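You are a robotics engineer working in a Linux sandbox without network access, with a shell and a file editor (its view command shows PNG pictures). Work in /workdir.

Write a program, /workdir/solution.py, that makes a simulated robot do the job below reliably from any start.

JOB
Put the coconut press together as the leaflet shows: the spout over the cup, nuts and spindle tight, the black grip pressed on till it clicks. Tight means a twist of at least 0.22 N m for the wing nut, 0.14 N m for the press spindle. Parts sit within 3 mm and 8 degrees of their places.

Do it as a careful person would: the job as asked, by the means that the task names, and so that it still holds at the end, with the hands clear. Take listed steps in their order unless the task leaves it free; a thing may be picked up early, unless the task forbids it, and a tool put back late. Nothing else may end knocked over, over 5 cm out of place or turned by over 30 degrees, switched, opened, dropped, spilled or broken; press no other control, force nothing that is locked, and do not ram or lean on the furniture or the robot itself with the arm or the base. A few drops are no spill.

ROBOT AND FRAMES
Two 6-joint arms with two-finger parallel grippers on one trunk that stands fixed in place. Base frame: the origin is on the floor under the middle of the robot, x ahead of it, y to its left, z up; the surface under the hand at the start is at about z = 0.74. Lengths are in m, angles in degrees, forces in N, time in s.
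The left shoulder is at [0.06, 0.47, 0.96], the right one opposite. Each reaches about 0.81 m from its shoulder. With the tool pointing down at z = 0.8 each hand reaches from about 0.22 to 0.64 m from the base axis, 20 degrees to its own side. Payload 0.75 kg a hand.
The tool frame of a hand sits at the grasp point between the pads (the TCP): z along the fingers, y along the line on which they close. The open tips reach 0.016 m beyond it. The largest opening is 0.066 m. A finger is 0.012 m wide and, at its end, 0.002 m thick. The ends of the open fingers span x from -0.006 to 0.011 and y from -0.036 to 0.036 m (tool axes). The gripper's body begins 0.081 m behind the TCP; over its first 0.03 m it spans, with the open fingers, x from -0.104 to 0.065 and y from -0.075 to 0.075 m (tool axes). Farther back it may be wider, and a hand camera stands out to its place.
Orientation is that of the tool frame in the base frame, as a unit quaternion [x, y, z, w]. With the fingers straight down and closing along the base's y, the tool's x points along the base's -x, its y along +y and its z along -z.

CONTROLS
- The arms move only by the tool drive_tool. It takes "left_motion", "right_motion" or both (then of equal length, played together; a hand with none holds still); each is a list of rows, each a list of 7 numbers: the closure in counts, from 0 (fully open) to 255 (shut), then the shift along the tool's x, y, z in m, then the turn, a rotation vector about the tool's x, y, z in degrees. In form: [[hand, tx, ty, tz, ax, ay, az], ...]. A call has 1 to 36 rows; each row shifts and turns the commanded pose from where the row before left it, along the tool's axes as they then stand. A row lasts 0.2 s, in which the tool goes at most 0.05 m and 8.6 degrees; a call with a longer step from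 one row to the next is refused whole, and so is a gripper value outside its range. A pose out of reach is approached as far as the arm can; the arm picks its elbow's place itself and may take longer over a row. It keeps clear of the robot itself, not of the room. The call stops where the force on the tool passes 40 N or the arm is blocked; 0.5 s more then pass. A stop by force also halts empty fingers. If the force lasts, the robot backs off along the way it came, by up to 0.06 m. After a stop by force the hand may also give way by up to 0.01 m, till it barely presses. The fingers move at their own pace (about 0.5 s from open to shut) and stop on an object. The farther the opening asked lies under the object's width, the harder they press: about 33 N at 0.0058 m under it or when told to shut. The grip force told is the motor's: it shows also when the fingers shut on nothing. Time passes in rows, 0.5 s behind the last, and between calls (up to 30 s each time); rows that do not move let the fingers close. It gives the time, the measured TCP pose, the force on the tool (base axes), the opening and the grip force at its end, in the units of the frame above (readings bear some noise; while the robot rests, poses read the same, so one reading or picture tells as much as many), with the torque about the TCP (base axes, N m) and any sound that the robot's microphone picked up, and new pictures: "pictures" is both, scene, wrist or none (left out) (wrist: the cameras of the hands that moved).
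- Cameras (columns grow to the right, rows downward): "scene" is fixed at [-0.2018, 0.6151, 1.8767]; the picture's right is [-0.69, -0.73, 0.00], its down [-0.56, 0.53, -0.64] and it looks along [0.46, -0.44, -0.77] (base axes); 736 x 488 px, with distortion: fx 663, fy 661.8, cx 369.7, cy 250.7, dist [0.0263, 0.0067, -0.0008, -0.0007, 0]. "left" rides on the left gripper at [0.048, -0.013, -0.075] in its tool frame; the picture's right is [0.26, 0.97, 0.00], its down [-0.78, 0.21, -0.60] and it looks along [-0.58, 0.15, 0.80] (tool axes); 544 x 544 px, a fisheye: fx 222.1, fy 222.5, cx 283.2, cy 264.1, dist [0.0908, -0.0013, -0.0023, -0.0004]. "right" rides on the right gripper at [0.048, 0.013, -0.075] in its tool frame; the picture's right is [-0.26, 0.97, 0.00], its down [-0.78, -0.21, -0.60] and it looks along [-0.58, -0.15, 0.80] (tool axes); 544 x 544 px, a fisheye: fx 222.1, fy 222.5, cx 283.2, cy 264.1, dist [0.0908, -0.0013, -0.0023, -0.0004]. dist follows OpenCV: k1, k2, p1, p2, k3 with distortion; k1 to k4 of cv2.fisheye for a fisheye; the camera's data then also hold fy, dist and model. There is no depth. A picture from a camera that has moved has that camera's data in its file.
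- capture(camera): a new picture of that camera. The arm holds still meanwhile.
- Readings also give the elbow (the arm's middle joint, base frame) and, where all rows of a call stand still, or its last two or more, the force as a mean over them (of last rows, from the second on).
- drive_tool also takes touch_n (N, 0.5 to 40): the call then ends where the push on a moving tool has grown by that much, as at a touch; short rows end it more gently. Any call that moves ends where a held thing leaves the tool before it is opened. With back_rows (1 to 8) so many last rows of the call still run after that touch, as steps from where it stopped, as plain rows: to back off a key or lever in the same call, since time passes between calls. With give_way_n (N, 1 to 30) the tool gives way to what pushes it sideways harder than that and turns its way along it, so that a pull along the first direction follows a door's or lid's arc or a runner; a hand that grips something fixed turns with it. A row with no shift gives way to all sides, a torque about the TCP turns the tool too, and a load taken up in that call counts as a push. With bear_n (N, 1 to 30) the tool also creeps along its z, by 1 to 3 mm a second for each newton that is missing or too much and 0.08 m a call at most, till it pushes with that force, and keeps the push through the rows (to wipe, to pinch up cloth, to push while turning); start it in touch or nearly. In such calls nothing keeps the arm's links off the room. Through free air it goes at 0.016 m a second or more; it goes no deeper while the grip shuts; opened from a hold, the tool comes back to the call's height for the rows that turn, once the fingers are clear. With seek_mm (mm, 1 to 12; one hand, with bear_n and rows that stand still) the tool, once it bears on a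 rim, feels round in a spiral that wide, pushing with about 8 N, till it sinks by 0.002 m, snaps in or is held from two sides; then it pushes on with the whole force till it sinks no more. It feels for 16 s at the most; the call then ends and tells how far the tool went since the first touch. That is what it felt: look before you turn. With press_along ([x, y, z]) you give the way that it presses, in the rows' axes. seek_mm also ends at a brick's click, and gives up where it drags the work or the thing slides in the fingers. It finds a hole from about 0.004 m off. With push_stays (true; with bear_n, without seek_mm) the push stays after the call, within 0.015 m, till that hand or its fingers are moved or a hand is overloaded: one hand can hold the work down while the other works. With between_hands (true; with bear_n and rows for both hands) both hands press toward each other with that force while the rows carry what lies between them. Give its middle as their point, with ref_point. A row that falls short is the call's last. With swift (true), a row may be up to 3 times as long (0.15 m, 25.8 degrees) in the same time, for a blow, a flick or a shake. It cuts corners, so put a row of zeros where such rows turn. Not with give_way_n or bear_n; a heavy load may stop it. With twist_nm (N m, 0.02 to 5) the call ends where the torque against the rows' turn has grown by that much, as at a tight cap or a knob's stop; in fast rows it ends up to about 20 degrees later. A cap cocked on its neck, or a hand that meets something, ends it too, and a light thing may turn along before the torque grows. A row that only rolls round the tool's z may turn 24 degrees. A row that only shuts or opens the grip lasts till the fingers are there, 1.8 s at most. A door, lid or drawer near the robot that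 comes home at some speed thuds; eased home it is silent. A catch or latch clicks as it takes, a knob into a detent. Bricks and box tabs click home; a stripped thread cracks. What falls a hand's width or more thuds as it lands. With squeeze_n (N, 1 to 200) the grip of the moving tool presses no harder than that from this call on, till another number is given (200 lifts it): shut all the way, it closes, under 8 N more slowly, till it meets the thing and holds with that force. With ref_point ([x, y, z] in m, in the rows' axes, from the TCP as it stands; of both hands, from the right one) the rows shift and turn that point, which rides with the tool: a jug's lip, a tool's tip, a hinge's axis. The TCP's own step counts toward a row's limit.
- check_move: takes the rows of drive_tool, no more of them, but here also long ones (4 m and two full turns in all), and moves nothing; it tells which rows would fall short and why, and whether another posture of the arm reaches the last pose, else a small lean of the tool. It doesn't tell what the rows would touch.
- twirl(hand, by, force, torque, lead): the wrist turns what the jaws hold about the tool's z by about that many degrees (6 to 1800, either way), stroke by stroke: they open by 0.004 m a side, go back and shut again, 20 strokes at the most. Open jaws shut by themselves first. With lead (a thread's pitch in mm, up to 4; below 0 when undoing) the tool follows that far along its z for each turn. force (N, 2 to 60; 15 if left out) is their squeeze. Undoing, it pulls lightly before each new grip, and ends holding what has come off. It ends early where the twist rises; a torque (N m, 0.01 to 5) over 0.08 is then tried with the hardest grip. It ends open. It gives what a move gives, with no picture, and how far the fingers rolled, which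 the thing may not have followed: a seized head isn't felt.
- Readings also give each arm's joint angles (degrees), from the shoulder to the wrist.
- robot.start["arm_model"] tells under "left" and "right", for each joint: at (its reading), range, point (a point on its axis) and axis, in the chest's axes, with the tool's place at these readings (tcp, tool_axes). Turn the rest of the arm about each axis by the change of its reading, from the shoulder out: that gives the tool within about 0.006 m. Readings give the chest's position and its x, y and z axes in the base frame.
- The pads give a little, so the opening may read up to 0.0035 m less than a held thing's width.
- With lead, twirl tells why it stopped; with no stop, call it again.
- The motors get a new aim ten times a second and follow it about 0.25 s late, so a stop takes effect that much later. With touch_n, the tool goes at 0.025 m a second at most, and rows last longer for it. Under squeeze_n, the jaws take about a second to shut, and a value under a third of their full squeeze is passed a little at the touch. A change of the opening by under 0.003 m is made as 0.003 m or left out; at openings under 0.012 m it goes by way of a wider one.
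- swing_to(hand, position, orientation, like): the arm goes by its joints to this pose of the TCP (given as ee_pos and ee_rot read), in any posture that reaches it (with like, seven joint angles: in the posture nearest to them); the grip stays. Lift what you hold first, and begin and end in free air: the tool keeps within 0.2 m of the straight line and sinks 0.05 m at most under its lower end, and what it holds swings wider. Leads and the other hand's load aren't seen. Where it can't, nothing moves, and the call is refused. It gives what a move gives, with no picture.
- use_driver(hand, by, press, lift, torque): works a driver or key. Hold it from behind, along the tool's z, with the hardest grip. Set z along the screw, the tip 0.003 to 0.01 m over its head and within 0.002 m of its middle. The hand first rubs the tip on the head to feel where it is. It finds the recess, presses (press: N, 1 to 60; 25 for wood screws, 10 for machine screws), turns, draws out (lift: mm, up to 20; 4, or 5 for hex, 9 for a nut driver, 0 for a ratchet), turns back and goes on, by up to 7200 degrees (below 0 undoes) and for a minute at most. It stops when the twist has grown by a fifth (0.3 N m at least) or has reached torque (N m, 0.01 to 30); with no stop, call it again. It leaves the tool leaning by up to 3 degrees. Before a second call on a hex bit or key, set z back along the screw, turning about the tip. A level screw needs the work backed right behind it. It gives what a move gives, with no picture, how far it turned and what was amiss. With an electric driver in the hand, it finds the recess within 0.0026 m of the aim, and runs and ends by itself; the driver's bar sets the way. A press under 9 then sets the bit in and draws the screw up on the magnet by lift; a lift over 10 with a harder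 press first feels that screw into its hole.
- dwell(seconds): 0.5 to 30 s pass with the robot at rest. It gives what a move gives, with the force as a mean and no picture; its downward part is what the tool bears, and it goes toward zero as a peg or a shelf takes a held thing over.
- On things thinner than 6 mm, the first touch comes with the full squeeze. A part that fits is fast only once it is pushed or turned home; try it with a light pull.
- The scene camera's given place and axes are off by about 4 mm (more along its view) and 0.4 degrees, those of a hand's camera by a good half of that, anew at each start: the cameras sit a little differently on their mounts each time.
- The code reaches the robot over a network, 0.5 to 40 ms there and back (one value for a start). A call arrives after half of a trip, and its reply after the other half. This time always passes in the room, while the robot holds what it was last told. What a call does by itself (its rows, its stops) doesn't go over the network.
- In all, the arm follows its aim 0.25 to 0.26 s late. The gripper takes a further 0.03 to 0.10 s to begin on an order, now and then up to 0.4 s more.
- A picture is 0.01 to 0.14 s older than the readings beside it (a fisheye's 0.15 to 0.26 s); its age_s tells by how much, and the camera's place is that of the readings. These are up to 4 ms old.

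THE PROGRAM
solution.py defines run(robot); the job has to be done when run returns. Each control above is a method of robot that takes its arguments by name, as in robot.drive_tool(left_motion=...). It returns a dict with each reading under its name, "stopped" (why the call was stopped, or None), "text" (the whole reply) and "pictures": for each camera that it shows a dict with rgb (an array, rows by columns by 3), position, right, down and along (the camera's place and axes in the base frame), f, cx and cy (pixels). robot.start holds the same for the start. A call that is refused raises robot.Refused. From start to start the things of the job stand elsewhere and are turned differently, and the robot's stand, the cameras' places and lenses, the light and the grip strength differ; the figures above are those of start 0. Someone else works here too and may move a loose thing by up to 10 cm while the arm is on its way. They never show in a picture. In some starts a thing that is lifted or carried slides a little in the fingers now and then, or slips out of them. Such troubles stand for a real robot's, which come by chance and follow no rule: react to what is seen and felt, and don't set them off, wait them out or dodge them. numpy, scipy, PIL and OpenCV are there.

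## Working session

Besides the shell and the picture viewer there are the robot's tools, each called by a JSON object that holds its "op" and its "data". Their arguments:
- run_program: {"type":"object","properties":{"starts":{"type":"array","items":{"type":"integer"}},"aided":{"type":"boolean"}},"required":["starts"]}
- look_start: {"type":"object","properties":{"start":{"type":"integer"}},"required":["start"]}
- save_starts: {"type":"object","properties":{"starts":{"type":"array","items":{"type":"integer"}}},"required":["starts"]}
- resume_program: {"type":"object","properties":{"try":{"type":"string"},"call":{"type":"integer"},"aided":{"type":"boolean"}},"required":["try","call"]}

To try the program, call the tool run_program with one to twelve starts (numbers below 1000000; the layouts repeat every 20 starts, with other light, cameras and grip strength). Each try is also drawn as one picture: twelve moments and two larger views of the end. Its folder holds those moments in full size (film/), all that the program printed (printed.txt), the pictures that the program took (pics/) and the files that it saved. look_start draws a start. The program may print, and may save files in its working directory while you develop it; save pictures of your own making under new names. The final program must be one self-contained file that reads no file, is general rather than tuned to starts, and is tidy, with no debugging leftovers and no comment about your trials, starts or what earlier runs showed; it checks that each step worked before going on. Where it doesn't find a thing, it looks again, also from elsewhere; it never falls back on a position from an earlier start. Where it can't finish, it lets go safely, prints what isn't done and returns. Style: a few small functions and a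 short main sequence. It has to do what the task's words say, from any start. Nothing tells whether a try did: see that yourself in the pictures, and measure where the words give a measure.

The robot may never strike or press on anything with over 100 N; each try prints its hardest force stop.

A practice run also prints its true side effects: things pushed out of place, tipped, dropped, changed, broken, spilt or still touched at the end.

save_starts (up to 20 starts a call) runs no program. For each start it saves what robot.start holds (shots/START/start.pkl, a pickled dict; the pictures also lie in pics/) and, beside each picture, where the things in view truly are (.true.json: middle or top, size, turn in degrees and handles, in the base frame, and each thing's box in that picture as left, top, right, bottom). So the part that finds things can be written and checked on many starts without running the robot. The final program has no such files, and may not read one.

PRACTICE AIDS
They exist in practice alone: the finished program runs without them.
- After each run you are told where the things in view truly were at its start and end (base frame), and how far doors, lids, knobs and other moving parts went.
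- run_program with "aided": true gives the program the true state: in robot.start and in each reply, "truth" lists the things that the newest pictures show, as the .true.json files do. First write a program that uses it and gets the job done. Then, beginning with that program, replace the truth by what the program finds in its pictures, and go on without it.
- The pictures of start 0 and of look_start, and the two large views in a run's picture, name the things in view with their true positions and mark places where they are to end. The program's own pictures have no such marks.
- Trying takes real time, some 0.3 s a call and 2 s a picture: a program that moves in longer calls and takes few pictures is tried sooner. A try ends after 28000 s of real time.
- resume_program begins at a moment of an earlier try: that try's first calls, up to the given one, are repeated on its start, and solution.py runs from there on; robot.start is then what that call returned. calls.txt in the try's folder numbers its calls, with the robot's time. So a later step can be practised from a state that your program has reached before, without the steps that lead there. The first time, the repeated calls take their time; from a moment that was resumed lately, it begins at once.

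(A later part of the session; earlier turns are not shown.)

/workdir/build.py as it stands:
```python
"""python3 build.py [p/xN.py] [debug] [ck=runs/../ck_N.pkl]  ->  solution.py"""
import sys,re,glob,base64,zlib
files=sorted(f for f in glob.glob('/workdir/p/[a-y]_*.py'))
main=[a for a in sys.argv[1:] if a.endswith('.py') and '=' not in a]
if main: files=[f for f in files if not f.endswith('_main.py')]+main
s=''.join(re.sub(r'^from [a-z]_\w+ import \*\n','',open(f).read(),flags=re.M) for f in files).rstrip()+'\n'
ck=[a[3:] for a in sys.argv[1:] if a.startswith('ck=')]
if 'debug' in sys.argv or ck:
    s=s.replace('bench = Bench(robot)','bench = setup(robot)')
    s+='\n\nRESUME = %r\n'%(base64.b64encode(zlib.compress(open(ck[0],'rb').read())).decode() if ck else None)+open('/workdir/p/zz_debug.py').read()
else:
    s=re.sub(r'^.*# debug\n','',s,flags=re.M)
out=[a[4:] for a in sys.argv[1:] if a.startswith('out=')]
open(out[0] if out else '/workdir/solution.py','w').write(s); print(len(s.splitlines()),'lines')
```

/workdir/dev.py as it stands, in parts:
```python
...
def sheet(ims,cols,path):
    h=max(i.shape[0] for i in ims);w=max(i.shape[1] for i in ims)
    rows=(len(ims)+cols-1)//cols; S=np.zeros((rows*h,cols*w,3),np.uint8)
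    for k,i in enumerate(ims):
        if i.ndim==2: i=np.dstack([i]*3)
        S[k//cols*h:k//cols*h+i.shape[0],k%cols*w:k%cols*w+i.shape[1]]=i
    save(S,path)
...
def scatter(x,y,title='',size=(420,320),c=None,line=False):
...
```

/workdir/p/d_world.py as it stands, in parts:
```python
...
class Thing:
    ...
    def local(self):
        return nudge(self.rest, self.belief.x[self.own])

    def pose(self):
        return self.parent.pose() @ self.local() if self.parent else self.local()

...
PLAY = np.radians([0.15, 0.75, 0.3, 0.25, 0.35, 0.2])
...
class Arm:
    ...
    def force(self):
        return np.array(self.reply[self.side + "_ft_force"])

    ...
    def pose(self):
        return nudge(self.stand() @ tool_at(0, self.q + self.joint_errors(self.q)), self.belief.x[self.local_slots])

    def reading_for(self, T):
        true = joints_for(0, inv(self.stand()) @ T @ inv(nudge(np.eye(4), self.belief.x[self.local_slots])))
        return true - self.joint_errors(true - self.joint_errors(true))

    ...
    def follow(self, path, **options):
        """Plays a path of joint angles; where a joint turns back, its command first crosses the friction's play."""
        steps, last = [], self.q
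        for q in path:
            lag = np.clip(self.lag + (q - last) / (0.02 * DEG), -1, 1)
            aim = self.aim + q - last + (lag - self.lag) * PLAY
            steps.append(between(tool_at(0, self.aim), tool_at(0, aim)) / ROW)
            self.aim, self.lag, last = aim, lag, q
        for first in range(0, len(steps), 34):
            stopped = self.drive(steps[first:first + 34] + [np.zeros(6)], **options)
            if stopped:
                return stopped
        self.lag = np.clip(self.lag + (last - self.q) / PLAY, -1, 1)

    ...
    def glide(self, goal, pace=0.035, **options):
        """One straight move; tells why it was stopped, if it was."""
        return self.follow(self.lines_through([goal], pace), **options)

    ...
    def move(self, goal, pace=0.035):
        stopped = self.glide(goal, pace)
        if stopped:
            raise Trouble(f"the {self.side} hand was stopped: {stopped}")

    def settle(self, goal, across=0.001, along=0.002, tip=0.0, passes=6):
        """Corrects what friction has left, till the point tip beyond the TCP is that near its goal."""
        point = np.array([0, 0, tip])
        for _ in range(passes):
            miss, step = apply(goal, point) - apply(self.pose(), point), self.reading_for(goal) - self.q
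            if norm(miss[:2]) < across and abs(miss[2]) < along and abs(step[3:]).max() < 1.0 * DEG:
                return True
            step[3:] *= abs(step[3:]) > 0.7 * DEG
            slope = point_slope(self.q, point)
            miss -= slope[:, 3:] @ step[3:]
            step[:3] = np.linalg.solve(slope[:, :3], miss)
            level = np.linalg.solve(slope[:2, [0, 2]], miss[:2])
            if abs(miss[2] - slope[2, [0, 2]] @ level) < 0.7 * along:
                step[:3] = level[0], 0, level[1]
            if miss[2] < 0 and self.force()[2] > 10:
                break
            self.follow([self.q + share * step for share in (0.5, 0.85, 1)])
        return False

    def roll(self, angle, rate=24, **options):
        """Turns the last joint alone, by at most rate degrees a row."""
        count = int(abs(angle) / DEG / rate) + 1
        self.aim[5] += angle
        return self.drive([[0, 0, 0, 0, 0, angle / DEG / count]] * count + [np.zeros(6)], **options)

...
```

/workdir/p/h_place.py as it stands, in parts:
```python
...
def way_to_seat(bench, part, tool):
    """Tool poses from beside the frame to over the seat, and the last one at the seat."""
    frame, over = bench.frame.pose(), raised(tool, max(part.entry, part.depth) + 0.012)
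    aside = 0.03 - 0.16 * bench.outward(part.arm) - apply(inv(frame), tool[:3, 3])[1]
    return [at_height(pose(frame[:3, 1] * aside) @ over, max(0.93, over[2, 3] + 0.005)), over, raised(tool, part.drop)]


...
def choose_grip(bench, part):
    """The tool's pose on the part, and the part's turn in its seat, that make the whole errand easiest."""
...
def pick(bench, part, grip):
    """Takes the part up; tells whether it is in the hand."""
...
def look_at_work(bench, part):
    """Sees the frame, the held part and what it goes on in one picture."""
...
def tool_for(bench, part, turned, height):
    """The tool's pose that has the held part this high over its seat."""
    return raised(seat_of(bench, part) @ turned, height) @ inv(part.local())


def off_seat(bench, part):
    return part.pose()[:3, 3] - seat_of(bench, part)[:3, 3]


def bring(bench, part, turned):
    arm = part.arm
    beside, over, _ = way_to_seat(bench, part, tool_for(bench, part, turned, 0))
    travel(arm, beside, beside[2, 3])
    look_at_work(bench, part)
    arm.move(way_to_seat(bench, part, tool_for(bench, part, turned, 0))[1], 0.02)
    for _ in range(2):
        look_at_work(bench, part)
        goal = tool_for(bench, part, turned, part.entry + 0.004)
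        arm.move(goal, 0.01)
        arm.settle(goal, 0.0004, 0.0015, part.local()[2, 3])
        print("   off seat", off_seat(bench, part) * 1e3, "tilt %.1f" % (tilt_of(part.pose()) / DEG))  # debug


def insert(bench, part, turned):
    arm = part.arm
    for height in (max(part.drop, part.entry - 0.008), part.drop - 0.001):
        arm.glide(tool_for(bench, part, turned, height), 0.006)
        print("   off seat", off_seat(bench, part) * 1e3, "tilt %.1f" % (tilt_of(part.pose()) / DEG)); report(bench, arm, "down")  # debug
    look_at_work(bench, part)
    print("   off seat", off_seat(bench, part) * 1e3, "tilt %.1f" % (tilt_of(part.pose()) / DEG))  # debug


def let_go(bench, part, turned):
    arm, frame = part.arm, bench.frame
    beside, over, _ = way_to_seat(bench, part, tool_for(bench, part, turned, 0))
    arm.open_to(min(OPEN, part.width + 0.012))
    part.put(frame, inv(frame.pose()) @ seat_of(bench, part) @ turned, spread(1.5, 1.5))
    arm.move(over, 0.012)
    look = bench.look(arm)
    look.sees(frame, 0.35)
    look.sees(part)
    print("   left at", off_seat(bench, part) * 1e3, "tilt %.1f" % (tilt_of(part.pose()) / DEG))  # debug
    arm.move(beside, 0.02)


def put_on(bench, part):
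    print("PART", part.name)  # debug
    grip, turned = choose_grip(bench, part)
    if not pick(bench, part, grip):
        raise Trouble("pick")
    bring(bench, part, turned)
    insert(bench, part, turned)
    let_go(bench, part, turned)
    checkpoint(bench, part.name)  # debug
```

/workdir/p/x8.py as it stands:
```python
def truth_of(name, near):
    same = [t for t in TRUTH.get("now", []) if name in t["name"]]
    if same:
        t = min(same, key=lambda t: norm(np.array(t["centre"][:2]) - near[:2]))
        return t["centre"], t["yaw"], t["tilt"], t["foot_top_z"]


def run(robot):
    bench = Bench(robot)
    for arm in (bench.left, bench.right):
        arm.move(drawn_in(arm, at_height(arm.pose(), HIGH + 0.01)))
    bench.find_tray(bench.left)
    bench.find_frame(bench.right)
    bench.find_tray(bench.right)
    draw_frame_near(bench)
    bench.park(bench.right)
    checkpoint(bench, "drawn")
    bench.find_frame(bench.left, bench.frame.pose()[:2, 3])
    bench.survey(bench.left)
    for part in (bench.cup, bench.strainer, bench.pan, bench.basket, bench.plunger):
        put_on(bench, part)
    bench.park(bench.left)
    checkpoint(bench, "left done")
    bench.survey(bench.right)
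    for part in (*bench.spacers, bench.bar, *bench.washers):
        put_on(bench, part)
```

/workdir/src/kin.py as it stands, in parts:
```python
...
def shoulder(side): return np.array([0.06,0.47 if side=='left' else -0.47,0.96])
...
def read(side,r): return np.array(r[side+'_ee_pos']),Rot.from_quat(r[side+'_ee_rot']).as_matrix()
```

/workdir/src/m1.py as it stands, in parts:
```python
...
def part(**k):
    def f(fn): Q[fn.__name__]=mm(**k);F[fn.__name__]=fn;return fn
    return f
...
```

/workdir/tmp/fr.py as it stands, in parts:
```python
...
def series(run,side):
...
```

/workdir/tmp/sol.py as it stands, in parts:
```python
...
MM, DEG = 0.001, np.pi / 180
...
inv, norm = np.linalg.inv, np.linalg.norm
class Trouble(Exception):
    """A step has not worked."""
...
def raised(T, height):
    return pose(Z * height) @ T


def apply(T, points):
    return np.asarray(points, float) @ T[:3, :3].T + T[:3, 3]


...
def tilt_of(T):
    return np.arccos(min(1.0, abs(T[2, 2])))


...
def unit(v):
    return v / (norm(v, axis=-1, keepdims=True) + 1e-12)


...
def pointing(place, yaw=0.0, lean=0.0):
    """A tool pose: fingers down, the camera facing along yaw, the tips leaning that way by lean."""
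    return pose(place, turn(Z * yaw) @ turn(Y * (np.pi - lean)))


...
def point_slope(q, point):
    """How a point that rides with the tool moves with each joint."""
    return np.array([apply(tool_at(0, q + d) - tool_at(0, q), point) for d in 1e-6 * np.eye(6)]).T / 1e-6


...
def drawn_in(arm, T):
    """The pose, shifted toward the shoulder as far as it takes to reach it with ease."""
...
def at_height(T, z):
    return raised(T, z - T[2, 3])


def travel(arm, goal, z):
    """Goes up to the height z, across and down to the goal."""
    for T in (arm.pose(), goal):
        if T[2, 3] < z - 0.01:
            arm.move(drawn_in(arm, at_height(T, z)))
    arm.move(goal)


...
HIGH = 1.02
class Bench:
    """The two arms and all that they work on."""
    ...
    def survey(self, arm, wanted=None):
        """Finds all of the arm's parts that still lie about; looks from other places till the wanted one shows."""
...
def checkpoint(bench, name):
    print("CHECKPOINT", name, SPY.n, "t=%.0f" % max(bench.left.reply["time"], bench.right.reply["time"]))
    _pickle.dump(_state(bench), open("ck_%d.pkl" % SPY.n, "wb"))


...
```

```bash
cd /workdir; cat > tmp/fr3.py <<'E'
__name__='x'
exec(open('tmp/fr.py').read())
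S=series('014_start4','right')
q=np.array([o['q'] for o in S])/DEG;c=np.array([o['c'] for o in S])/DEG
for k in list(range(85,125))+list(range(255,275)): print(S[k]['n'],'dc',c[k]-c[k-1],'dq',q[k]-q[k-1],'c-q',c[k]-q[k])
dq=np.diff(q,axis=0); e=(c-q)[1:]; ims=[]
for i in range(6): ims.append(scatter(np.clip(dq[3:,i],-1,1),e[3:,i],'j%d c-q vs dq'%i,size=(420,330)))
ims.append(scatter(dq[3:,2].clip(-1,1),dq[3:,4].clip(-1,1),'dq4 vs dq2'))
ims.append(scatter(e[3:,2],e[3:,4],'e4 vs e2'))
ims.append(scatter(e[3:,1],e[3:,4],'e4 vs e1'))
sheet(ims,3,'tmp/a.png')
E
python3 - < tmp/fr3.py
```

```text
86 dc [-0.08  0.   -0.    0.   -1.22  0.  ] dq [-0.03  0.03 -0.13 -0.03 -0.67 -0.03] c-q [-0.22 -1.45  0.81 -0.02 -0.99 -0.06]
87 dc [ 0.    1.47  0.   -0.    0.    0.  ] dq [ 0.01  0.18 -0.01 -0.11 -0.48  0.02] c-q [-0.23 -0.15  0.81  0.1  -0.52 -0.07]
88 dc [-0.   0.3  0.  -0.  -0.  -0. ] dq [ 0.03  0.46 -0.17 -0.09  0.17 -0.08] c-q [-0.25 -0.31  0.98  0.18 -0.69  0.01]
89 dc [ 0.    0.46  0.   -0.    0.    0.  ] dq [-0.07  0.51  0.07  0.12 -0.02  0.15] c-q [-0.19 -0.37  0.91  0.06 -0.67 -0.14]
90 dc [-2.11 -2.84 -3.85  0.5   4.82 -1.98] dq [-2.37 -1.63 -3.35  0.49  4.72 -2.01] c-q [ 0.06 -1.58  0.42  0.07 -0.57 -0.11]
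91 dc [ 1.62 -0.33  4.7  -0.5  -4.73  1.7 ] dq [ 1.53 -0.14  3.49 -0.47 -4.22  1.68] c-q [ 0.14 -1.77  1.63  0.04 -1.08 -0.09]
92 dc [ 0.21 -0.    0.   -0.    1.26  0.  ] dq [ 0.28 -0.18  0.62 -0.03  0.43  0.03] c-q [ 0.08 -1.59  1.01  0.07 -0.26 -0.11]
93 dc [-0.29  0.   -0.    0.   -1.24  0.  ] dq [-0.04 -0.11  0.07  0.13 -0.78 -0.05] c-q [-0.16 -1.48  0.94 -0.06 -0.72 -0.07]
94 dc [-0.06 -0.    0.   -0.    0.61 -0.  ] dq [ 0.02 -0.01 -0.19 -0.09  0.67  0.02] c-q [-0.25 -1.47  1.13  0.03 -0.78 -0.09]
95 dc [-0.04  0.    0.    0.   -0.5   0.  ] dq [-0.08 -0.04  0.01  0.19 -0.38  0.02] c-q [-0.21 -1.43  1.12 -0.16 -0.89 -0.11]
96 dc [ 0.11  0.41  0.12  0.14  0.29 -0.04] dq [-0.02 -0.13  0.28 -0.01 -0.41 -0.02] c-q [-0.07 -0.89  0.95 -0.02 -0.19 -0.13]
97 dc [-0.    1.05 -0.   -0.    0.   -0.  ] dq [ 0.05  0.21 -0.02 -0.04  0.17 -0.06] c-q [-0.12 -0.05  0.97  0.03 -0.36 -0.07]
98 dc [-0.   0.3  0.  -0.  -0.  -0. ] dq [-0.02  0.65 -0.08  0.02  0.46 -0.02] c-q [-0.1  -0.4   1.05  0.   -0.82 -0.05]
99 dc [ 0.    0.65 -0.   -0.    0.    0.  ] dq [ 0.02  0.66 -0.12 -0.09 -0.08  0.13] c-q [-0.12 -0.41  1.17  0.09 -0.74 -0.17]
100 dc [ 0.55  0.53 -6.5   0.37  5.14  0.53] dq [ 0.11  0.83 -6.3   0.5   4.94  0.12] c-q [ 0.33 -0.71  0.97 -0.04 -0.54  0.24]
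101 dc [ 0.41 -2.61  6.26 -0.5  -5.25  0.32] dq [ 0.65 -1.18  5.67 -0.52 -4.98  0.64] c-q [ 0.09 -2.14  1.56 -0.02 -0.8  -0.08]
102 dc [-0.2  0.  -0.  -0.   1.1  0. ] dq [-0.04 -0.6   0.73  0.08  0.54 -0.04] c-q [-0.07 -1.54  0.83 -0.1  -0.23 -0.04]
103 dc [-0.13  0.    0.    0.   -1.55  0.  ] dq [ 0.07 -0.12 -0.   -0.19 -0.85  0.08] c-q [-0.27 -1.42  0.83  0.09 -0.93 -0.12]
104 dc [-0.12  0.   -0.    0.   -0.13  0.  ] dq [-0.19  0.03 -0.16  0.14 -0.18 -0.05] c-q [-0.2  -1.45  0.99 -0.05 -0.88 -0.06]
105 dc [ 0.    0.    0.   -0.    0.87  0.  ] dq [-0.03 -0.03 -0.01  0.06  0.19 -0.03] c-q [-0.17 -1.42  1.   -0.11 -0.2  -0.03]
106 dc [-0.    1.08  0.   -0.   -0.    0.  ] dq [-0.02  0.2  -0.05 -0.03  0.47 -0.06] c-q [-0.15 -0.54  1.06 -0.08 -0.67  0.03]
107 dc [ 0.   0.3  0.  -0.  -0.  -0. ] dq [-0.06 -0.08  0.19  0.04 -0.47 -0.02] c-q [-0.09 -0.16  0.87 -0.12 -0.2   0.05]
108 dc [ 0.   0.3 -0.  -0.   0.   0. ] dq [ 0.02  0.28 -0.08 -0.04  0.16  0.02] c-q [-0.1  -0.14  0.95 -0.08 -0.36  0.03]
109 dc [ 0.23  2.1  -8.18  0.5   5.71 -0.33] dq [ 0.14  2.46 -8.41  0.11  6.25 -0.12] c-q [-0.02 -0.49  1.17  0.31 -0.91 -0.17]
110 dc [-0.47 -2.66  6.35  0.08 -5.31 -0.18] dq [-0.23 -1.05  5.57  0.19 -4.94 -0.22] c-q [-0.26 -2.1   1.96  0.2  -1.27 -0.13]
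111 dc [-0.04  0.   -0.   -0.    0.94 -0.  ] dq [-0.07 -0.37  0.66  0.17  0.17 -0.07] c-q [-0.24 -1.73  1.3   0.03 -0.5  -0.05]
112 dc [-0.07  0.   -0.    0.   -1.35  0.  ] dq [-0.06 -0.07  0.05 -0.08 -0.9   0.19] c-q [-0.24 -1.67  1.25  0.11 -0.95 -0.25]
113 dc [ 0.33  0.    0.   -0.    0.64  0.  ] dq [ 0.02 -0.04  0.03 -0.04  0.37 -0.01] c-q [ 0.07 -1.63  1.22  0.15 -0.68 -0.23]
114 dc [ 0.06  0.   -0.    0.   -0.73  0.  ] dq [-0.   -0.04 -0.01  0.14 -0.26 -0.01] c-q [ 0.13 -1.59  1.23  0.01 -1.16 -0.23]
115 dc [-0.15  0.24  0.29  0.05  0.3   0.18] dq [-0.02  0.09  0.08  0.05 -0.28 -0.02] c-q [-0.   -1.44  1.44  0.01 -0.58 -0.02]
116 dc [-0.    1.05 -0.   -0.    0.    0.  ] dq [ 0.01 -0.07  0.4   0.06 -0.18  0.01] c-q [-0.01 -0.32  1.04 -0.04 -0.4  -0.03]
117 dc [ 0.   0.3 -0.  -0.   0.   0. ] dq [-0.03  0.    0.1   0.05 -0.2  -0.03] c-q [ 0.01 -0.02  0.94 -0.09 -0.2  -0.  ]
118 dc [ 0.   0.3 -0.  -0.   0.   0. ] dq [ 0.03  0.53  0.04 -0.02  0.3  -0.08] c-q [-0.02 -0.25  0.9  -0.07 -0.5   0.08]
119 dc [ 1.35 -2.47 -3.48 -0.6   4.28  1.22] dq [ 1.05 -0.87 -3.16 -0.35  3.99  1.21] c-q [ 0.29 -1.85  0.58 -0.32 -0.21  0.09]
120 dc [-1.75 -0.14  3.79 -0.08 -4.4  -1.99] dq [-1.05 -0.31  3.1  -0.4  -3.86 -1.2 ] c-q [-0.41 -1.68  1.26 -0.   -0.75 -0.7 ]
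121 dc [-0.27  0.    0.    0.    0.76  0.  ] dq [-0.51  0.02 -0.09  0.12  0.63 -0.51] c-q [-0.17 -1.7   1.35 -0.12 -0.62 -0.19]
122 dc [ 0.25  0.   -0.   -0.   -0.61  0.  ] dq [ 0.01 -0.09  0.06 -0.07 -0.89  0.01] c-q [ 0.08 -1.61  1.29 -0.05 -0.33 -0.2 ]
123 dc [ 0.21  0.   -0.   -0.    0.62 -0.  ] dq [ 0.39  0.03 -0.2  -0.18  1.1   0.17] c-q [-0.1  -1.63  1.49  0.13 -0.81 -0.36]
124 dc [-0.23  0.   -0.    0.   -0.5   0.  ] dq [-0.14 -0.07  0.01  0.14 -0.5  -0.14] c-q [-0.18 -1.56  1.48 -0.01 -0.81 -0.22]
125 dc [-0.    1.51 -0.   -0.    0.   -0.  ] dq [-0.11  0.18  0.22  0.1  -0.35 -0.11] c-q [-0.07 -0.23  1.26 -0.11 -0.46 -0.11]
256 dc [ 0.    0.71 -0.   -0.    0.    0.  ] dq [ 0.04  0.57 -0.   -0.04 -0.21  0.04] c-q [-0.05 -0.86  1.91 -0.2  -1.   -0.17]
257 dc [ 1.11 -4.04 -2.08  0.31  3.18  0.72] dq [ 1.05 -2.6  -1.92  0.35  2.91  0.59] c-q [ 0.01 -2.3   1.75 -0.25 -0.73 -0.04]
258 dc [-1.22  3.38  0.98 -0.5  -3.18 -1.32] dq [-1.08  1.82  0.7  -0.32 -2.91 -1.34] c-q [-0.13 -0.74  2.04 -0.43 -0.99 -0.01]
259 dc [ 0.31 -0.    0.    0.    0.81  0.  ] dq [-0.01 -0.02  0.2   0.02  0.59 -0.01] c-q [ 0.18 -0.72  1.84 -0.45 -0.76 -0.  ]
260 dc [-0.15 -0.75 -0.1   0.25 -0.2  -0.18] dq [ 0.1   0.2  -0.47 -0.2   0.43  0.24] c-q [-0.06 -1.68  2.21 -0.   -1.4  -0.42]
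261 dc [ 0.22  0.    0.   -0.   -0.62  0.  ] dq [-0.05 -0.04  0.09  0.03 -0.66 -0.31] c-q [ 0.21 -1.63  2.12 -0.04 -1.35 -0.12]
262 dc [-0.15 -0.04  0.09  0.03 -0.05 -0.2 ] dq [-0.   -0.05  0.18  0.05 -0.23 -0.11] c-q [ 0.06 -1.63  2.03 -0.05 -1.16 -0.2 ]
263 dc [ 0.24  0.   -0.   -0.    0.69  0.  ] dq [ 0.1  -0.    0.14  0.06  0.27 -0.04] c-q [ 0.2  -1.62  1.89 -0.12 -0.75 -0.16]
264 dc [-0.14 -0.    0.14  0.06 -0.35 -0.04] dq [-0.   -0.07  0.29  0.06 -0.07 -0.11] c-q [ 0.07 -1.55  1.74 -0.11 -1.03 -0.09]
265 dc [-0.2   0.   -0.    0.   -0.67  0.  ] dq [ 0.02  0.07 -0.09 -0.06 -0.38  0.02] c-q [-0.16 -1.62  1.83 -0.05 -1.31 -0.11]
266 dc [ 0.15  0.07 -0.09 -0.06  0.29  0.02] dq [ 0.01  0.02 -0.07 -0.    0.05  0.01] c-q [-0.01 -1.57  1.8  -0.11 -1.08 -0.1 ]
267 dc [-0.2   0.   -0.   -0.    0.54  0.  ] dq [-0.12 -0.1   0.11  0.21  0.35 -0.12] c-q [-0.1  -1.47  1.69 -0.32 -0.88  0.02]
268 dc [ 0.08 -0.1   0.11  0.21 -0.19 -0.12] dq [-0.01  0.08 -0.16  0.05  0.24 -0.01] c-q [-0.   -1.65  1.97 -0.16 -1.32 -0.09]
269 dc [ 0.    0.   -0.    0.   -0.69  0.  ] dq [ 0.06  0.04 -0.05 -0.12 -0.55  0.06] c-q [-0.06 -1.69  2.02 -0.05 -1.46 -0.14]
270 dc [ 0.06  0.04 -0.05 -0.12  0.14  0.06] dq [-0.02 -0.02 -0.    0.05 -0.08 -0.02] c-q [ 0.02 -1.63  1.97 -0.21 -1.24 -0.06]
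271 dc [-0.    1.05  0.   -0.   -0.   -0.  ] dq [-0.01  0.2   0.26 -0.   -0.46  0.1 ] c-q [ 0.03 -0.78  1.71 -0.21 -0.78 -0.16]
272 dc [ 0.   0.3  0.  -0.  -0.  -0. ] dq [ 0.04  0.11 -0.1  -0.05  0.1   0.04] c-q [-0.01 -0.59  1.82 -0.16 -0.88 -0.21]
273 dc [-0.   0.3  0.  -0.   0.   0. ] dq [-0.03  0.79 -0.17  0.08  0.55 -0.03] c-q [ 0.02 -1.08  1.99 -0.24 -1.43 -0.18]
274 dc [ 0.68 -3.2  -2.42 -0.4   3.98  1.49] dq [ 0.61 -1.63 -2.53 -0.19  4.06  1.23] c-q [ 0.08 -2.65  2.1  -0.45 -1.51  0.08]
275 dc [-0.72  2.9   1.17  0.2  -3.27 -0.82] dq [-0.56  1.01  0.79 -0.   -3.18 -0.67] c-q [-0.08 -0.76  2.47 -0.24 -1.6  -0.07]
```

View /workdir/tmp/a.png

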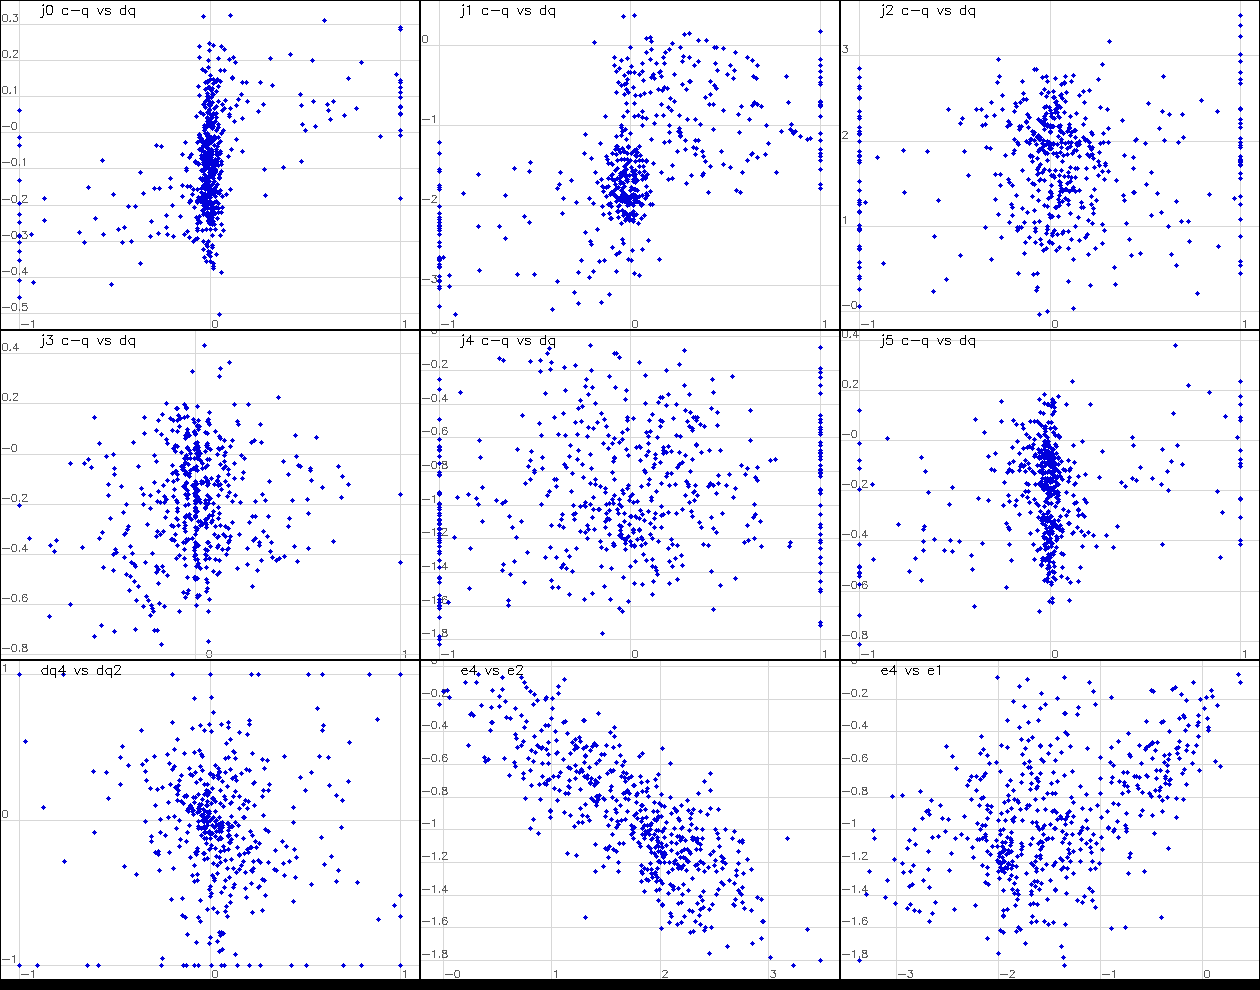

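```bash
cd /workdir; python3 - <<'E'
def sub(f,a,b,n=1):
    s=open(f).read(); assert a in s,(f,a); open(f,'w').write(s.replace(a,b) if n==0 else s.replace(a,b,n))
f='p/d_world.py'
sub(f,'steps, last = [], self.q\n','steps, last, before = [], self.q, self.q\n')
sub(f,'''        self.lag = np.clip(self.lag + (last - self.q) / PLAY, -1, 1)''','''        followed = (abs(last - before) > 0.05 * DEG) & ((self.q - before) * self.lag > 0.12 * DEG)
        self.lag = np.where(followed, self.lag, np.clip(self.lag + (last - self.q) / PLAY, -1, 1))''')
E
cat > p/x9.py <<'E'
def run(robot):
    bench = Bench(robot)
    arm = bench.right
    arm.move(drawn_in(arm, at_height(arm.pose(), HIGH + 0.01)))
    home = pointing((0.40, -0.11, 0.99), 2.5)
    rng = np.random.default_rng(1)
    for name, play, gain, shares, fb in (("old", [0.15, 0.75, 0.3, 0.25, 0.35, 0.2], 1, (0.5, 0.85, 1), 1), ("kin", [0.12, 0.6, 0.25, 0.1, 0.1, 0.1], 1, (0.5, 0.85, 1), 1),
                                     ("kin .7", [0.12, 0.6, 0.25, 0.1, 0.1, 0.1], .7, (0.5, 0.85, 1), .7), ("kin .7 long", [0.12, 0.6, 0.25, 0.1, 0.1, 0.1], .7, (0.3, .6, 0.85, 1, 1, 1, 1), .7),
                                     ("kin .7 nofb", [0.12, 0.6, 0.25, 0.1, 0.1, 0.1], .7, (0.5, 0.85, 1), 0), ("low .6", [0.08, 0.5, 0.15, 0.05, 0.05, 0.05], .6, (0.5, 0.85, 1), .6)):
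        PLAY[:] = np.radians(play)
        first, passes, lat, dz = [], [], [], []
        for k in range(14):
            arm.move(pose(rng.normal(size=3) * [0.01, 0.01, 0] + [0, 0, 0.02]) @ home)
            goal = pose(rng.normal(size=3) * [0.003, 0.003, 0]) @ home
            arm.move(goal, 0.01)
            first.append(norm((goal - arm.pose())[:2, 3]))
            for n in range(8):
                miss = (goal - arm.pose())[:3, 3]
                if norm(miss[:2]) < 0.0005:
                    break
                step = np.zeros(6)
                step[[0, 2]] = gain * np.linalg.solve(point_slope(arm.q, np.zeros(3))[:2, [0, 2]], miss[:2])
                step *= abs(step) > 0.02 * DEG
                arm.follow([arm.q + s * step for s in shares])
            passes.append(n)
            for _ in range(4):
                p0 = arm.pose()[:3, 3]
                step = np.zeros(6)
                step[:3] = np.linalg.solve(point_slope(arm.q, np.zeros(3))[:, :3], np.r_[fb * (goal[:2, 3] - p0[:2]), -0.002])
                step *= abs(step) > 0.05 * DEG
                if not fb:
                    step[[0, 2]] = 0
                arm.follow([arm.q + s * step for s in shares])
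                lat.append((goal - arm.pose())[:2, 3]); dz.append(arm.pose()[2, 3] - p0[2])
        lat = np.array(lat) * 1e3; way = unit(home[:2, 3] - arm.shoulder[:2])
        print(name, "first %.1f" % (np.mean(first) * 1e3), "passes", passes, "lat p50,90,max", np.percentile(norm(lat, axis=1), [50, 90, 100]), "radial %.2f+-%.2f" % ((lat @ way).mean(), (lat @ way).std()),
              "tang +-%.2f" % (lat @ [way[1], -way[0]]).std(), "dz %.1f+-%.1f" % (np.mean(dz) * 1e3, np.std(dz) * 1e3))
E
python3 build.py p/x9.py debug
```

```text
1446 lines
```

{"op": "run_program", "data": {"starts": [4], "aided": true}}

```text
start 4: the program ran to its end; ended at 1165 s after 773 calls; force stops 0; side effects: none; picture: runs/015_start4/film.png
truly, at the start (base frame, m): press frame middle [0.506, -0.003, 0.842], turned -165.0 degrees; milk cup middle [0.335, 0.28, 0.764], turned -94.0 degrees; milk strainer middle [0.353, 0.394, 0.755], turned -94.0 degrees; drip pan middle [0.52, 0.384, 0.757], turned -94.0 degrees; press basket middle [0.539, 0.258, 0.778], turned -94.0 degrees; plunger middle [0.437, 0.27, 0.762], turned -94.0 degrees; post spacer middle [0.507, -0.187, 0.763], turned -89.0 degrees; post spacer middle [0.508, -0.242, 0.763], turned -89.0 degrees; cross bar middle [0.584, -0.27, 0.75], turned -89.0 degrees; thick washer middle [0.437, -0.188, 0.757], turned -89.0 degrees; thick washer middle [0.438, -0.243, 0.757], turned -89.0 degrees; wing nut middle [0.362, -0.195, 0.754], turned -89.0 degrees; wing nut middle [0.364, -0.267, 0.754], turned -89.0 degrees; press spindle middle [0.51, -0.332, 0.776], turned -89.0 degrees; star grip middle [0.415, -0.344, 0.757], turned -89.0 degrees; fittings tray middle [0.474, -0.273, 0.755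], turned -89.0 degrees
truly, at the end (base frame, m): press frame middle [0.506, -0.003, 0.842], turned -165.0 degrees; milk cup middle [0.335, 0.28, 0.764], turned -94.0 degrees; milk strainer middle [0.353, 0.394, 0.755], turned -94.0 degrees; drip pan middle [0.52, 0.384, 0.757], turned -94.0 degrees; press basket middle [0.539, 0.258, 0.778], turned -94.0 degrees; plunger middle [0.437, 0.27, 0.762], turned -94.0 degrees; post spacer middle [0.507, -0.187, 0.763], turned -89.0 degrees; post spacer middle [0.508, -0.242, 0.763], turned -89.0 degrees; cross bar middle [0.584, -0.27, 0.75], turned -89.0 degrees; thick washer middle [0.437, -0.188, 0.757], turned -89.0 degrees; thick washer middle [0.438, -0.243, 0.757], turned -89.0 degrees; wing nut middle [0.362, -0.195, 0.754], turned -89.0 degrees; wing nut middle [0.364, -0.267, 0.754], turned -89.0 degrees; press spindle middle [0.51, -0.332, 0.776], turned -89.0 degrees; star grip middle [0.415, -0.344, 0.757], turned -89.0 degrees; fittings tray middle [0.474, -0.273, 0.755], turned -89.0 degrees
old first 2.2 passes [1, 7, 2, 6, 7, 4, 2, 1, 4, 1, 2, 1, 4, 7] lat p50,90,max [0.73 1.54 2.77] radial -0.00+-0.86 tang +-0.56 dz -2.0+-1.5
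kin first 1.5 passes [6, 4, 4, 6, 3, 1, 1, 5, 1, 3, 0, 2, 2, 2] lat p50,90,max [1.05 1.55 1.99] radial 0.11+-0.88 tang +-0.61 dz -1.5+-1.8
kin .7 first 1.6 passes [1, 1, 2, 3, 1, 2, 2, 1, 7, 1, 6, 6, 2, 5] lat p50,90,max [0.88 1.39 2.16] radial 0.12+-0.72 tang +-0.67 dz -1.9+-1.4
kin .7 long first 1.5 passes [1, 2, 7, 1, 1, 5, 1, 7, 6, 3, 2, 1, 5, 5] lat p50,90,max [0.83 1.46 2.06] radial 0.19+-0.77 tang +-0.51 dz -1.9+-1.6
kin .7 nofb first 1.7 passes [4, 7, 2, 1, 1, 7, 2, 1, 2, 1, 1, 3, 2, 2] lat p50,90,max [1.17 2.08 3.17] radial 0.29+-0.97 tang +-0.83 dz -1.6+-1.3
low .6 first 2.3 passes [7, 1, 4, 6, 1, 2, 1, 2, 5, 2, 5, 4, 5, 2] lat p50,90,max [0.68 1.34 1.71] radial 0.13+-0.65 tang +-0.54 dz -1.3+-1.4
calls 773 cpu 3
```

```bash
cd /workdir; python3 - <<'E'
def sub(f,a,b,n=1):
    s=open(f).read(); assert a in s,(f,a); open(f,'w').write(s.replace(a,b) if n==0 else s.replace(a,b,n))
def between(f,a,b,new):
    s=open(f).read(); i=s.index(a); j=s.index(b,i) if b else len(s); open(f,'w').write(s[:i]+new+s[j:])
f='p/d_world.py'
sub(f,'[0.15, 0.75, 0.3, 0.25, 0.35, 0.2]','[0.12, 0.6, 0.25, 0.1, 0.1, 0.1]')
between(f,'    def settle(','    def roll(','''    def inch(self, goal, point, rise, slack=0.0):
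        """One small step that takes a point of the tool toward its upright line in the goal pose, and up by about rise."""
        miss, step = apply(goal, point) - apply(self.pose(), point), self.reading_for(goal) - self.q
        step[3:] *= abs(step[3:]) > [0.7 * DEG, 0.7 * DEG, 0.25 * DEG]
        slope = point_slope(self.q, point)
        way = np.r_[0.65 * miss[:2], rise] - slope[:, 3:] @ step[3:]
        step[:3] = np.linalg.solve(slope[:, :3], way)
        waist, elbow = np.linalg.solve(slope[:2, [0, 2]], way[:2])
        if abs(way[2] - slope[2, [0, 2]] @ [waist, elbow]) < slack:
            step[:3] = waist, 0, elbow
        step *= abs(step) > 0.03 * DEG
        self.follow([self.q + share * step for share in (0.5, 0.85, 1)])

    def settle(self, goal, across=0.001, along=0.002, point=(0, 0, 0), swivel=1.0):
        """Corrects what friction has left, till a point of the tool is that near its goal."""
        for _ in range(10):
            miss, turning = apply(goal, point) - apply(self.pose(), point), between(self.pose(), goal)[3:] / DEG
            if norm(miss[:2]) < across and abs(miss[2]) < along and norm(turning[:2]) < 1.2 and abs(turning[2]) < swivel:
                return
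            if miss[2] < 0 and self.force()[2] > 10:
                return
            self.inch(goal, point, 0.8 * miss[2], 0.7 * along)

''')
f='p/h_place.py'
between(f,'def bring(','def let_go(','''def bring(bench, part, turned):
    arm = part.arm
    beside, over, _ = way_to_seat(bench, part, tool_for(bench, part, turned, 0))
    travel(arm, beside, beside[2, 3])
    look_at_work(bench, part)
    arm.move(way_to_seat(bench, part, tool_for(bench, part, turned, 0))[1], 0.02)


def hover(bench, part, turned):
    """Sets the held part just over the mouth of its seat."""
    arm = part.arm
    look_at_work(bench, part)
    arm.move(tool_for(bench, part, turned, part.entry + 0.004), 0.01)
    look_at_work(bench, part)
    arm.settle(tool_for(bench, part, turned, part.entry + 0.003), 0.0006, 0.0015, part.local()[:3, 3], 0.35 if part.keyed else 2)
    print("   hover", off_seat(bench, part) * 1e3, "tilt %.1f" % (tilt_of(part.pose()) / DEG))  # debug


def sink(bench, part, turned, height, push=7):
    """Feels the held part down to a height over its seat, pushing no harder than so; tells whether it got there."""
    arm, balked = part.arm, 0
    free = np.clip(arm.force()[2], -2, 2)
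    for _ in range(30):
        left, pushing = off_seat(bench, part)[2] - height, arm.force()[2] > free + push
        print("      sink", off_seat(bench, part) * 1e3, arm.force())  # debug
        balked += pushing
        if left < 0.001 or balked > 3:
            break
        arm.inch(tool_for(bench, part, turned, height + left), part.local()[:3, 3], 0 if pushing else -min(left, 0.0025))
    return left < 0.002


def insert(bench, part, turned):
    """Brings the held part from over its seat down to where it is let go; tells whether it has gone in."""
    arm = part.arm
    for _ in range(4):
        hover(bench, part, turned)
        depth = max(part.drop, part.entry - 0.007)
        sink(bench, part, turned, depth)
        look_at_work(bench, part)
        print("   entered", off_seat(bench, part) * 1e3, "tilt %.1f" % (tilt_of(part.pose()) / DEG))  # debug
        if off_seat(bench, part)[2] < depth + 0.003 and tilt_of(part.pose()) < 4 * DEG:
            if off_seat(bench, part)[2] > part.drop + 0.008:
                arm.glide(tool_for(bench, part, turned, part.drop + 0.004), 0.006, touch_n=12)
            sink(bench, part, turned, part.drop)
            look_at_work(bench, part)
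            print("   down", off_seat(bench, part) * 1e3, "tilt %.1f" % (tilt_of(part.pose()) / DEG))  # debug
            if off_seat(bench, part)[2] < part.drop + 0.003:
                return True
        arm.move(raised(arm.pose(), part.entry + 0.012 - off_seat(bench, part)[2]), 0.008)
    return False


''')
between(f,'def put_on(',None,'''def fetch(bench, part):
    """Takes the part up, looking for it anew where it is not as thought; gives its turn in the seat."""
    for _ in range(4):
        if part.rest is None:
            bench.survey(part.arm, part)
        grip, turned = choose_grip(bench, part)
        if pick(bench, part, grip):
            return turned
        part.parent = part.rest = None
    raise Trouble(f"the {part.name} cannot be picked up")


def put_on(bench, part):
    print("PART", part.name)  # debug
    turned = fetch(bench, part)
    bring(bench, part, turned)
    if not insert(bench, part, turned):
        raise Trouble(f"the {part.name} does not go into its place")
    let_go(bench, part, turned)
    checkpoint(bench, part.name)  # debug
''')
s=open('p/x8.py').read()
s+='''    nut, arm = bench.nuts[0], bench.right
    turned = fetch(bench, nut)
    bring(bench, nut, turned)
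    look_at_work(bench, nut)
    checkpoint(bench, "nut over")
'''
open('p/x8.py','w').write(s)
E
python3 build.py p/x8.py debug
```

```text
1485 lines
```

{"op": "run_program", "data": {"starts": [0,3], "aided": true}}

```text
start 0: the program ran to its end; ended at 829 s after 458 calls; force stops 0; side effects: press nut0 is still touched; picture: runs/016_start0/film.png
truly, at the start (base frame, m): press frame middle [0.437, -0.037, 0.842], turned -169.0 degrees; milk cup middle [0.344, 0.246, 0.764], turned -87.0 degrees; milk strainer middle [0.349, 0.362, 0.755], turned -87.0 degrees; drip pan middle [0.516, 0.371, 0.757], turned -87.0 degrees; press basket middle [0.549, 0.249, 0.778], turned -87.0 degrees; plunger middle [0.447, 0.248, 0.762], turned -87.0 degrees; post spacer middle [0.486, -0.232, 0.763], turned -87.0 degrees; post spacer middle [0.488, -0.287, 0.763], turned -87.0 degrees; cross bar middle [0.565, -0.313, 0.75], turned -87.0 degrees; thick washer middle [0.416, -0.235, 0.757], turned -87.0 degrees; thick washer middle [0.418, -0.29, 0.757], turned -87.0 degrees; wing nut middle [0.341, -0.243, 0.754], turned -87.0 degrees; wing nut middle [0.344, -0.315, 0.754], turned -87.0 degrees; press spindle middle [0.492, -0.377, 0.776], turned -87.0 degrees; star grip middle [0.398, -0.391, 0.757], turned -87.0 degrees; fittings tray middle [0.455, -0.318, 0.755], turned -87.0 degrees
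truly, at the end (base frame, m): press frame middle [0.356, -0.03, 0.842], turned 156.0 degrees; milk cup middle [0.378, 0.018, 0.773], turned 68.0 degrees; milk strainer middle [0.377, 0.018, 0.792], turned -142.0 degrees; drip pan middle [0.348, -0.046, 0.819], turned 159.0 degrees; press basket middle [0.342, -0.058, 0.85], turned -21.0 degrees; plunger middle [0.343, -0.058, 0.882], turned 83.0 degrees; post spacer middle [0.411, -0.089, 0.895], turned 83.0 degrees; post spacer middle [0.275, -0.027, 0.895], turned 158.0 degrees; cross bar middle [0.344, -0.058, 0.922], turned -24.0 degrees; thick washer middle [0.274, -0.027, 0.931], turned 158.0 degrees; thick washer middle [0.412, -0.088, 0.931], turned 157.0 degrees; wing nut middle [0.412, -0.087, 0.968], turned 67.0 degrees; wing nut middle [0.411, -0.337, 0.754], turned -101.0 degrees; press spindle middle [0.492, -0.377, 0.776], turned -87.0 degrees; star grip middle [0.398, -0.391, 0.757], turned -87.0 degrees; basket tray middle [0.446, 0.316, 0.748], turned -87.0 degrees
 0.  ] | err [-1.3 -3.2  0.3] tilt 0.9 true 0
   left at [-0.56  0.09 -0.54] tilt 0.9
CHECKPOINT washer 429 t=770
   grip cost 1.7 lean 0 [ 29.37  19.57 127.86  -0.43  30.66  26.1 ] [47.97 33.37 59.52 -0.47 84.89 71.11]
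     #434 sees wing nut True 0.67/1.00 moved [ 0.33  0.87 -0.  ] own [ 0.86 -0.35 -0.    0.    0.    0.65] | err [-6.2 -3.8 -0. ] tilt 0.0 true 0
     #436 sees wing nut False 0.00/1.00 moved [0. 0. 0.] own [ 0.86 -0.35 -0.    0.    0.    0.65] | err [-73.2  18.2  -0. ] tilt 0.0 true 0
     spot star grip [ 389.4  -395.97] 0.89 True
     spot spindle [ 484.08 -383.48] 0.49 True
     spot wing nut [ 334.26 -247.97] 0.73 True
     spot wing nut [ 334.25 -247.97] 0.74 False
     spot wing nut [ 403.28 -342.83] 0.72 True
   grip cost 0.0 lean 0 [ 39.88  23.78 119.42  -0.39  34.78  36.05] [  48.4    33.05   60.05   -0.49   84.64 -108.46]
     #443 sees wing nut True 0.70/1.00 moved [1.26 1.06 0.02] own [ 1.02 -1.29  0.02 -0.   -0.    0.12] | err [-5.5 -3.9  0. ] tilt 0.0 true 0
     #445 sees wing nut True 0.64/1.00 moved [-0.23  0.05  0.17] own [ 1.08 -1.07  0.19 -0.    0.    0.05] | err [-5.7 -3.9  0.2] tilt 0.0 true 0
#449 at grip: frame [354.07 -34.46] 155.1 | tcp [ 336.77 -247.51  771.02] gap 63.7 F [-1.5 -2.4  1.1] T [-0.02 -0.04  0.04] aim-q [ 0.94 -0.29  0.92  0.55 -0.01 -0.22] miss [-0.51 -0.71 -0.57] [0.16 0.05 0.08]
#450 shut: frame [354.07 -34.46] 155.1 | tcp [ 336.87 -247.09  771.01] gap 38.9 F [-0.9 -0.9  1.1] T [-0.06  0.04  0.03] aim-q [ 0.95 -0.31  0.94  0.39  0.05  0.03] miss [-0.41 -0.29 -0.58] [ 0.04  0.05 -0.03]
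#451 lifted: frame [354.07 -34.46] 155.1 | tcp [ 336.09 -248.99  809.09] gap 38.9 F [-0.1  0.8 -2.4] T [ 0.03 -0.08  0.  ] aim-q [ 0.82 -1.5   0.44  0.63  0.7  -0.33]
     #452 sees wing nut True 0.45/1.00 moved [ 0.62 -0.78  0.94] own [-0.8  -0.59  0.94 -1.13  2.18 -1.49] | err [-4.7 -4.5  1.4] tilt 2.7 true 0
     #456 sees frame True 0.75/0.32 moved [ 0.34  0.71 -0.32] own [-8.43  0.64  0.58 -0.12  0.02 -0.43] | err [-1.6 -3.8  0.6] tilt 0.1 true 0
     #456 sees wing nut True 0.49/1.00 moved [ 0.32 -0.58  0.63] own [-0.36 -0.06  1.54 -2.21  0.77 -0.88] | err [-4.3 -5.6  2.7] tilt 1.8 true 3
     #458 sees frame True 0.70/0.35 moved [-0.12 -0.51  0.02] own [-8.54  1.16  0.6  -0.12  0.03 -0.43] | err [-1.7 -4.3  0.6] tilt 0.1 true 0
     #458 sees wing nut False 0.44/1.00 moved [0. 0. 0.] own [-0.36 -0.06  1.54 -2.22  0.77 -0.88] | err [-1.7 -5.7  2. ] tilt 0.3 true 2
CHECKPOINT nut over 458 t=829
calls 458 cpu 36

start 3: the program ran to its end; ended at 863 s after 484 calls; force stops 0; side effects: press nut1 is still touched; picture: runs/016_start3/film.png
truly, at the start (base frame, m): press frame middle [0.46, 0.016, 0.842], turned -172.0 degrees; milk cup middle [0.343, 0.263, 0.764], turned -95.0 degrees; milk strainer middle [0.364, 0.376, 0.755], turned -95.0 degrees; drip pan middle [0.531, 0.362, 0.757], turned -95.0 degrees; press basket middle [0.547, 0.236, 0.778], turned -95.0 degrees; plunger middle [0.446, 0.25, 0.762], turned -95.0 degrees; post spacer middle [0.501, -0.178, 0.763], turned -89.0 degrees; post spacer middle [0.502, -0.233, 0.763], turned -89.0 degrees; cross bar middle [0.577, -0.262, 0.75], turned -89.0 degrees; thick washer middle [0.431, -0.179, 0.757], turned -89.0 degrees; thick washer middle [0.432, -0.234, 0.757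], turned -89.0 degrees; wing nut middle [0.356, -0.186, 0.754], turned -89.0 degrees; wing nut middle [0.357, -0.257, 0.754], turned -89.0 degrees; press spindle middle [0.503, -0.323, 0.776], turned -89.0 degrees; star grip middle [0.408, -0.335, 0.757], turned -89.0 degrees; fittings tray middle [0.467, -0.264, 0.755], turned -89.0 degrees
truly, at the end (base frame, m): press frame middle [0.333, -0.024, 0.842], turned 177.0 degrees; milk cup middle [0.336, 0.029, 0.773], turned 80.0 degrees; milk strainer middle [0.337, 0.028, 0.792], turned 51.0 degrees; drip pan middle [0.332, -0.042, 0.819], turned 178.0 degrees; press basket middle [0.332, -0.055, 0.85], turned -82.0 degrees; plunger middle [0.332, -0.053, 0.882], turned 81.0 degrees; post spacer middle [0.407, -0.057, 0.895], turned 178.0 degrees; post spacer middle [0.258, -0.05, 0.895], turned -48.0 degrees; cross bar middle [0.333, -0.054, 0.922], turned -3.0 degrees; thick washer middle [0.257, -0.051, 0.931], turned 87.0 degrees; thick washer middle [0.407, -0.057, 0.931], turned 177.0 degrees; wing nut middle [0.355, -0.186, 0.754], turned -89.0 degrees; wing nut middle [0.406, -0.054, 0.966], turned -93.0 degrees; press spindle middle [0.502, -0.324, 0.776], turned -89.0 degrees; star grip middle [0.407, -0.335, 0.757], turned -89.0 degrees; basket tray middle [0.454, 0.317, 0.748], turned -95.0 degrees
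nk [-0.5  -0.58  8.53] [ 0.2 -0.3  0.5]
      sink [-0.01 -0.45  4.4 ] [1.1 3.6 1.7]
     #462 sees frame True 0.67/0.38 moved [-0.38 -0.05 -0.02] own [ 0.14  1.83  0.52  0.05  0.12 -1.16] | err [ 1.7 -4.8  0.5] tilt 0.1 true 0
     #462 sees washer True 0.67/0.89 moved [-0.2  -0.    0.15] own [ 0.52  0.17  1.26 -0.99 -9.51  0.22] | err [ 0.8 -4.9  3.9] tilt 1.0 true 9
   down [ 0.06 -0.51  4.54] tilt 1.0
     #465 sees frame True 0.66/0.39 moved [ 0.14  0.03 -0.09] own [ 0.    1.8   0.43  0.05  0.11 -1.17] | err [ 1.8 -4.8  0.4] tilt 0.1 true 0
     #465 sees washer False 0.34/0.89 moved [0. 0. 0.] own [0. 0. 0. 0. 0. 0.] | err [ 0.9 -3.3  0.3] tilt 0.0 true 0
   left at [-0.  0.  0.] tilt 0.0
CHECKPOINT washer 466 t=826
   grip cost 1.9 lean 0 [  35.08   24.08  118.6     3.01   36.16 -143.8 ] [  49.28   38.27   50.95    2.96   89.5  -126.28]
     #471 sees wing nut True 0.72/1.00 moved [ 0.34 -2.07 -0.06] own [-2.07 -0.34 -0.06  0.   -0.    0.41] | err [-0.3 -4.9 -0.1] tilt 0.0 true 0
     #473 sees wing nut True 0.61/1.00 moved [0.5  0.03 0.06] own [-2.05 -0.84  0.    0.01 -0.    0.54] | err [ 0.2 -4.8  0. ] tilt 0.0 true 0
#476 at grip: frame [334.83 -28.71] 176.7 | tcp [ 354.15 -263.07  772.27] gap 63.8 F [ 0.2 -1.   1.1] T [-0.07  0.05  0.04] aim-q [-0.05  0.55  0.55 -0.19 -0.69  0.33] miss [-0.04 -0.21  0.87] [-0.23 -0.2   0.  ]
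#477 shut: frame [334.83 -28.71] 176.7 | tcp [ 354.96 -262.83  772.02] gap 38.8 F [ 0.3 -0.1  6.1] T [-0.06 -0.01  0.02] aim-q [ 0.13  0.54  0.51 -0.58 -0.36  0.93] miss [0.77 0.03 0.62] [ 0.13 -0.1  -0.12]
#478 lifted: frame [334.83 -28.71] 176.7 | tcp [ 355.15 -262.44  811.08] gap 38.8 F [ 0.4 -0.2 -2. ] T [ 0.03 -0.05 -0.01] aim-q [-0.22 -0.74 -0.12  0.03  0.27 -0.43]
     #479 sees wing nut True 0.46/1.00 moved [1.39 0.25 1.39] own [ 0.24 -1.4   1.37 -1.8  -1.18  1.35] | err [ 1.2 -4.4  1.6] tilt 2.4 true 0
     #482 sees frame True 0.76/0.34 moved [ 0.36  0.93 -0.21] own [-0.34  0.75  0.23  0.03  0.12 -1.06] | err [ 2.2 -3.8  0.2] tilt 0.1 true 0
     #482 sees wing nut True 0.55/1.00 moved [-0.39  0.03 -0.26] own [ 0.25 -1.02  1.1  -0.61 -1.23  0.28] | err [ 0.1 -5.8  2.1] tilt 1.2 true 2
     #484 sees frame True 0.72/0.36 moved [ 0.35 -0.49  0.1 ] own [-0.71  1.23  0.34  0.02  0.12 -1.05] | err [ 2.5 -4.3  0.3] tilt 0.1 true 0
     #484 sees wing nut True 0.48/1.00 moved [ 0.13  0.08 -0.14] own [ 0.33 -1.14  0.96 -1.45 -1.6   0.82] | err [ 2.5 -5.5  1.1] tilt 0.7 true 1
CHECKPOINT nut over 484 t=863
calls 484 cpu 35
```

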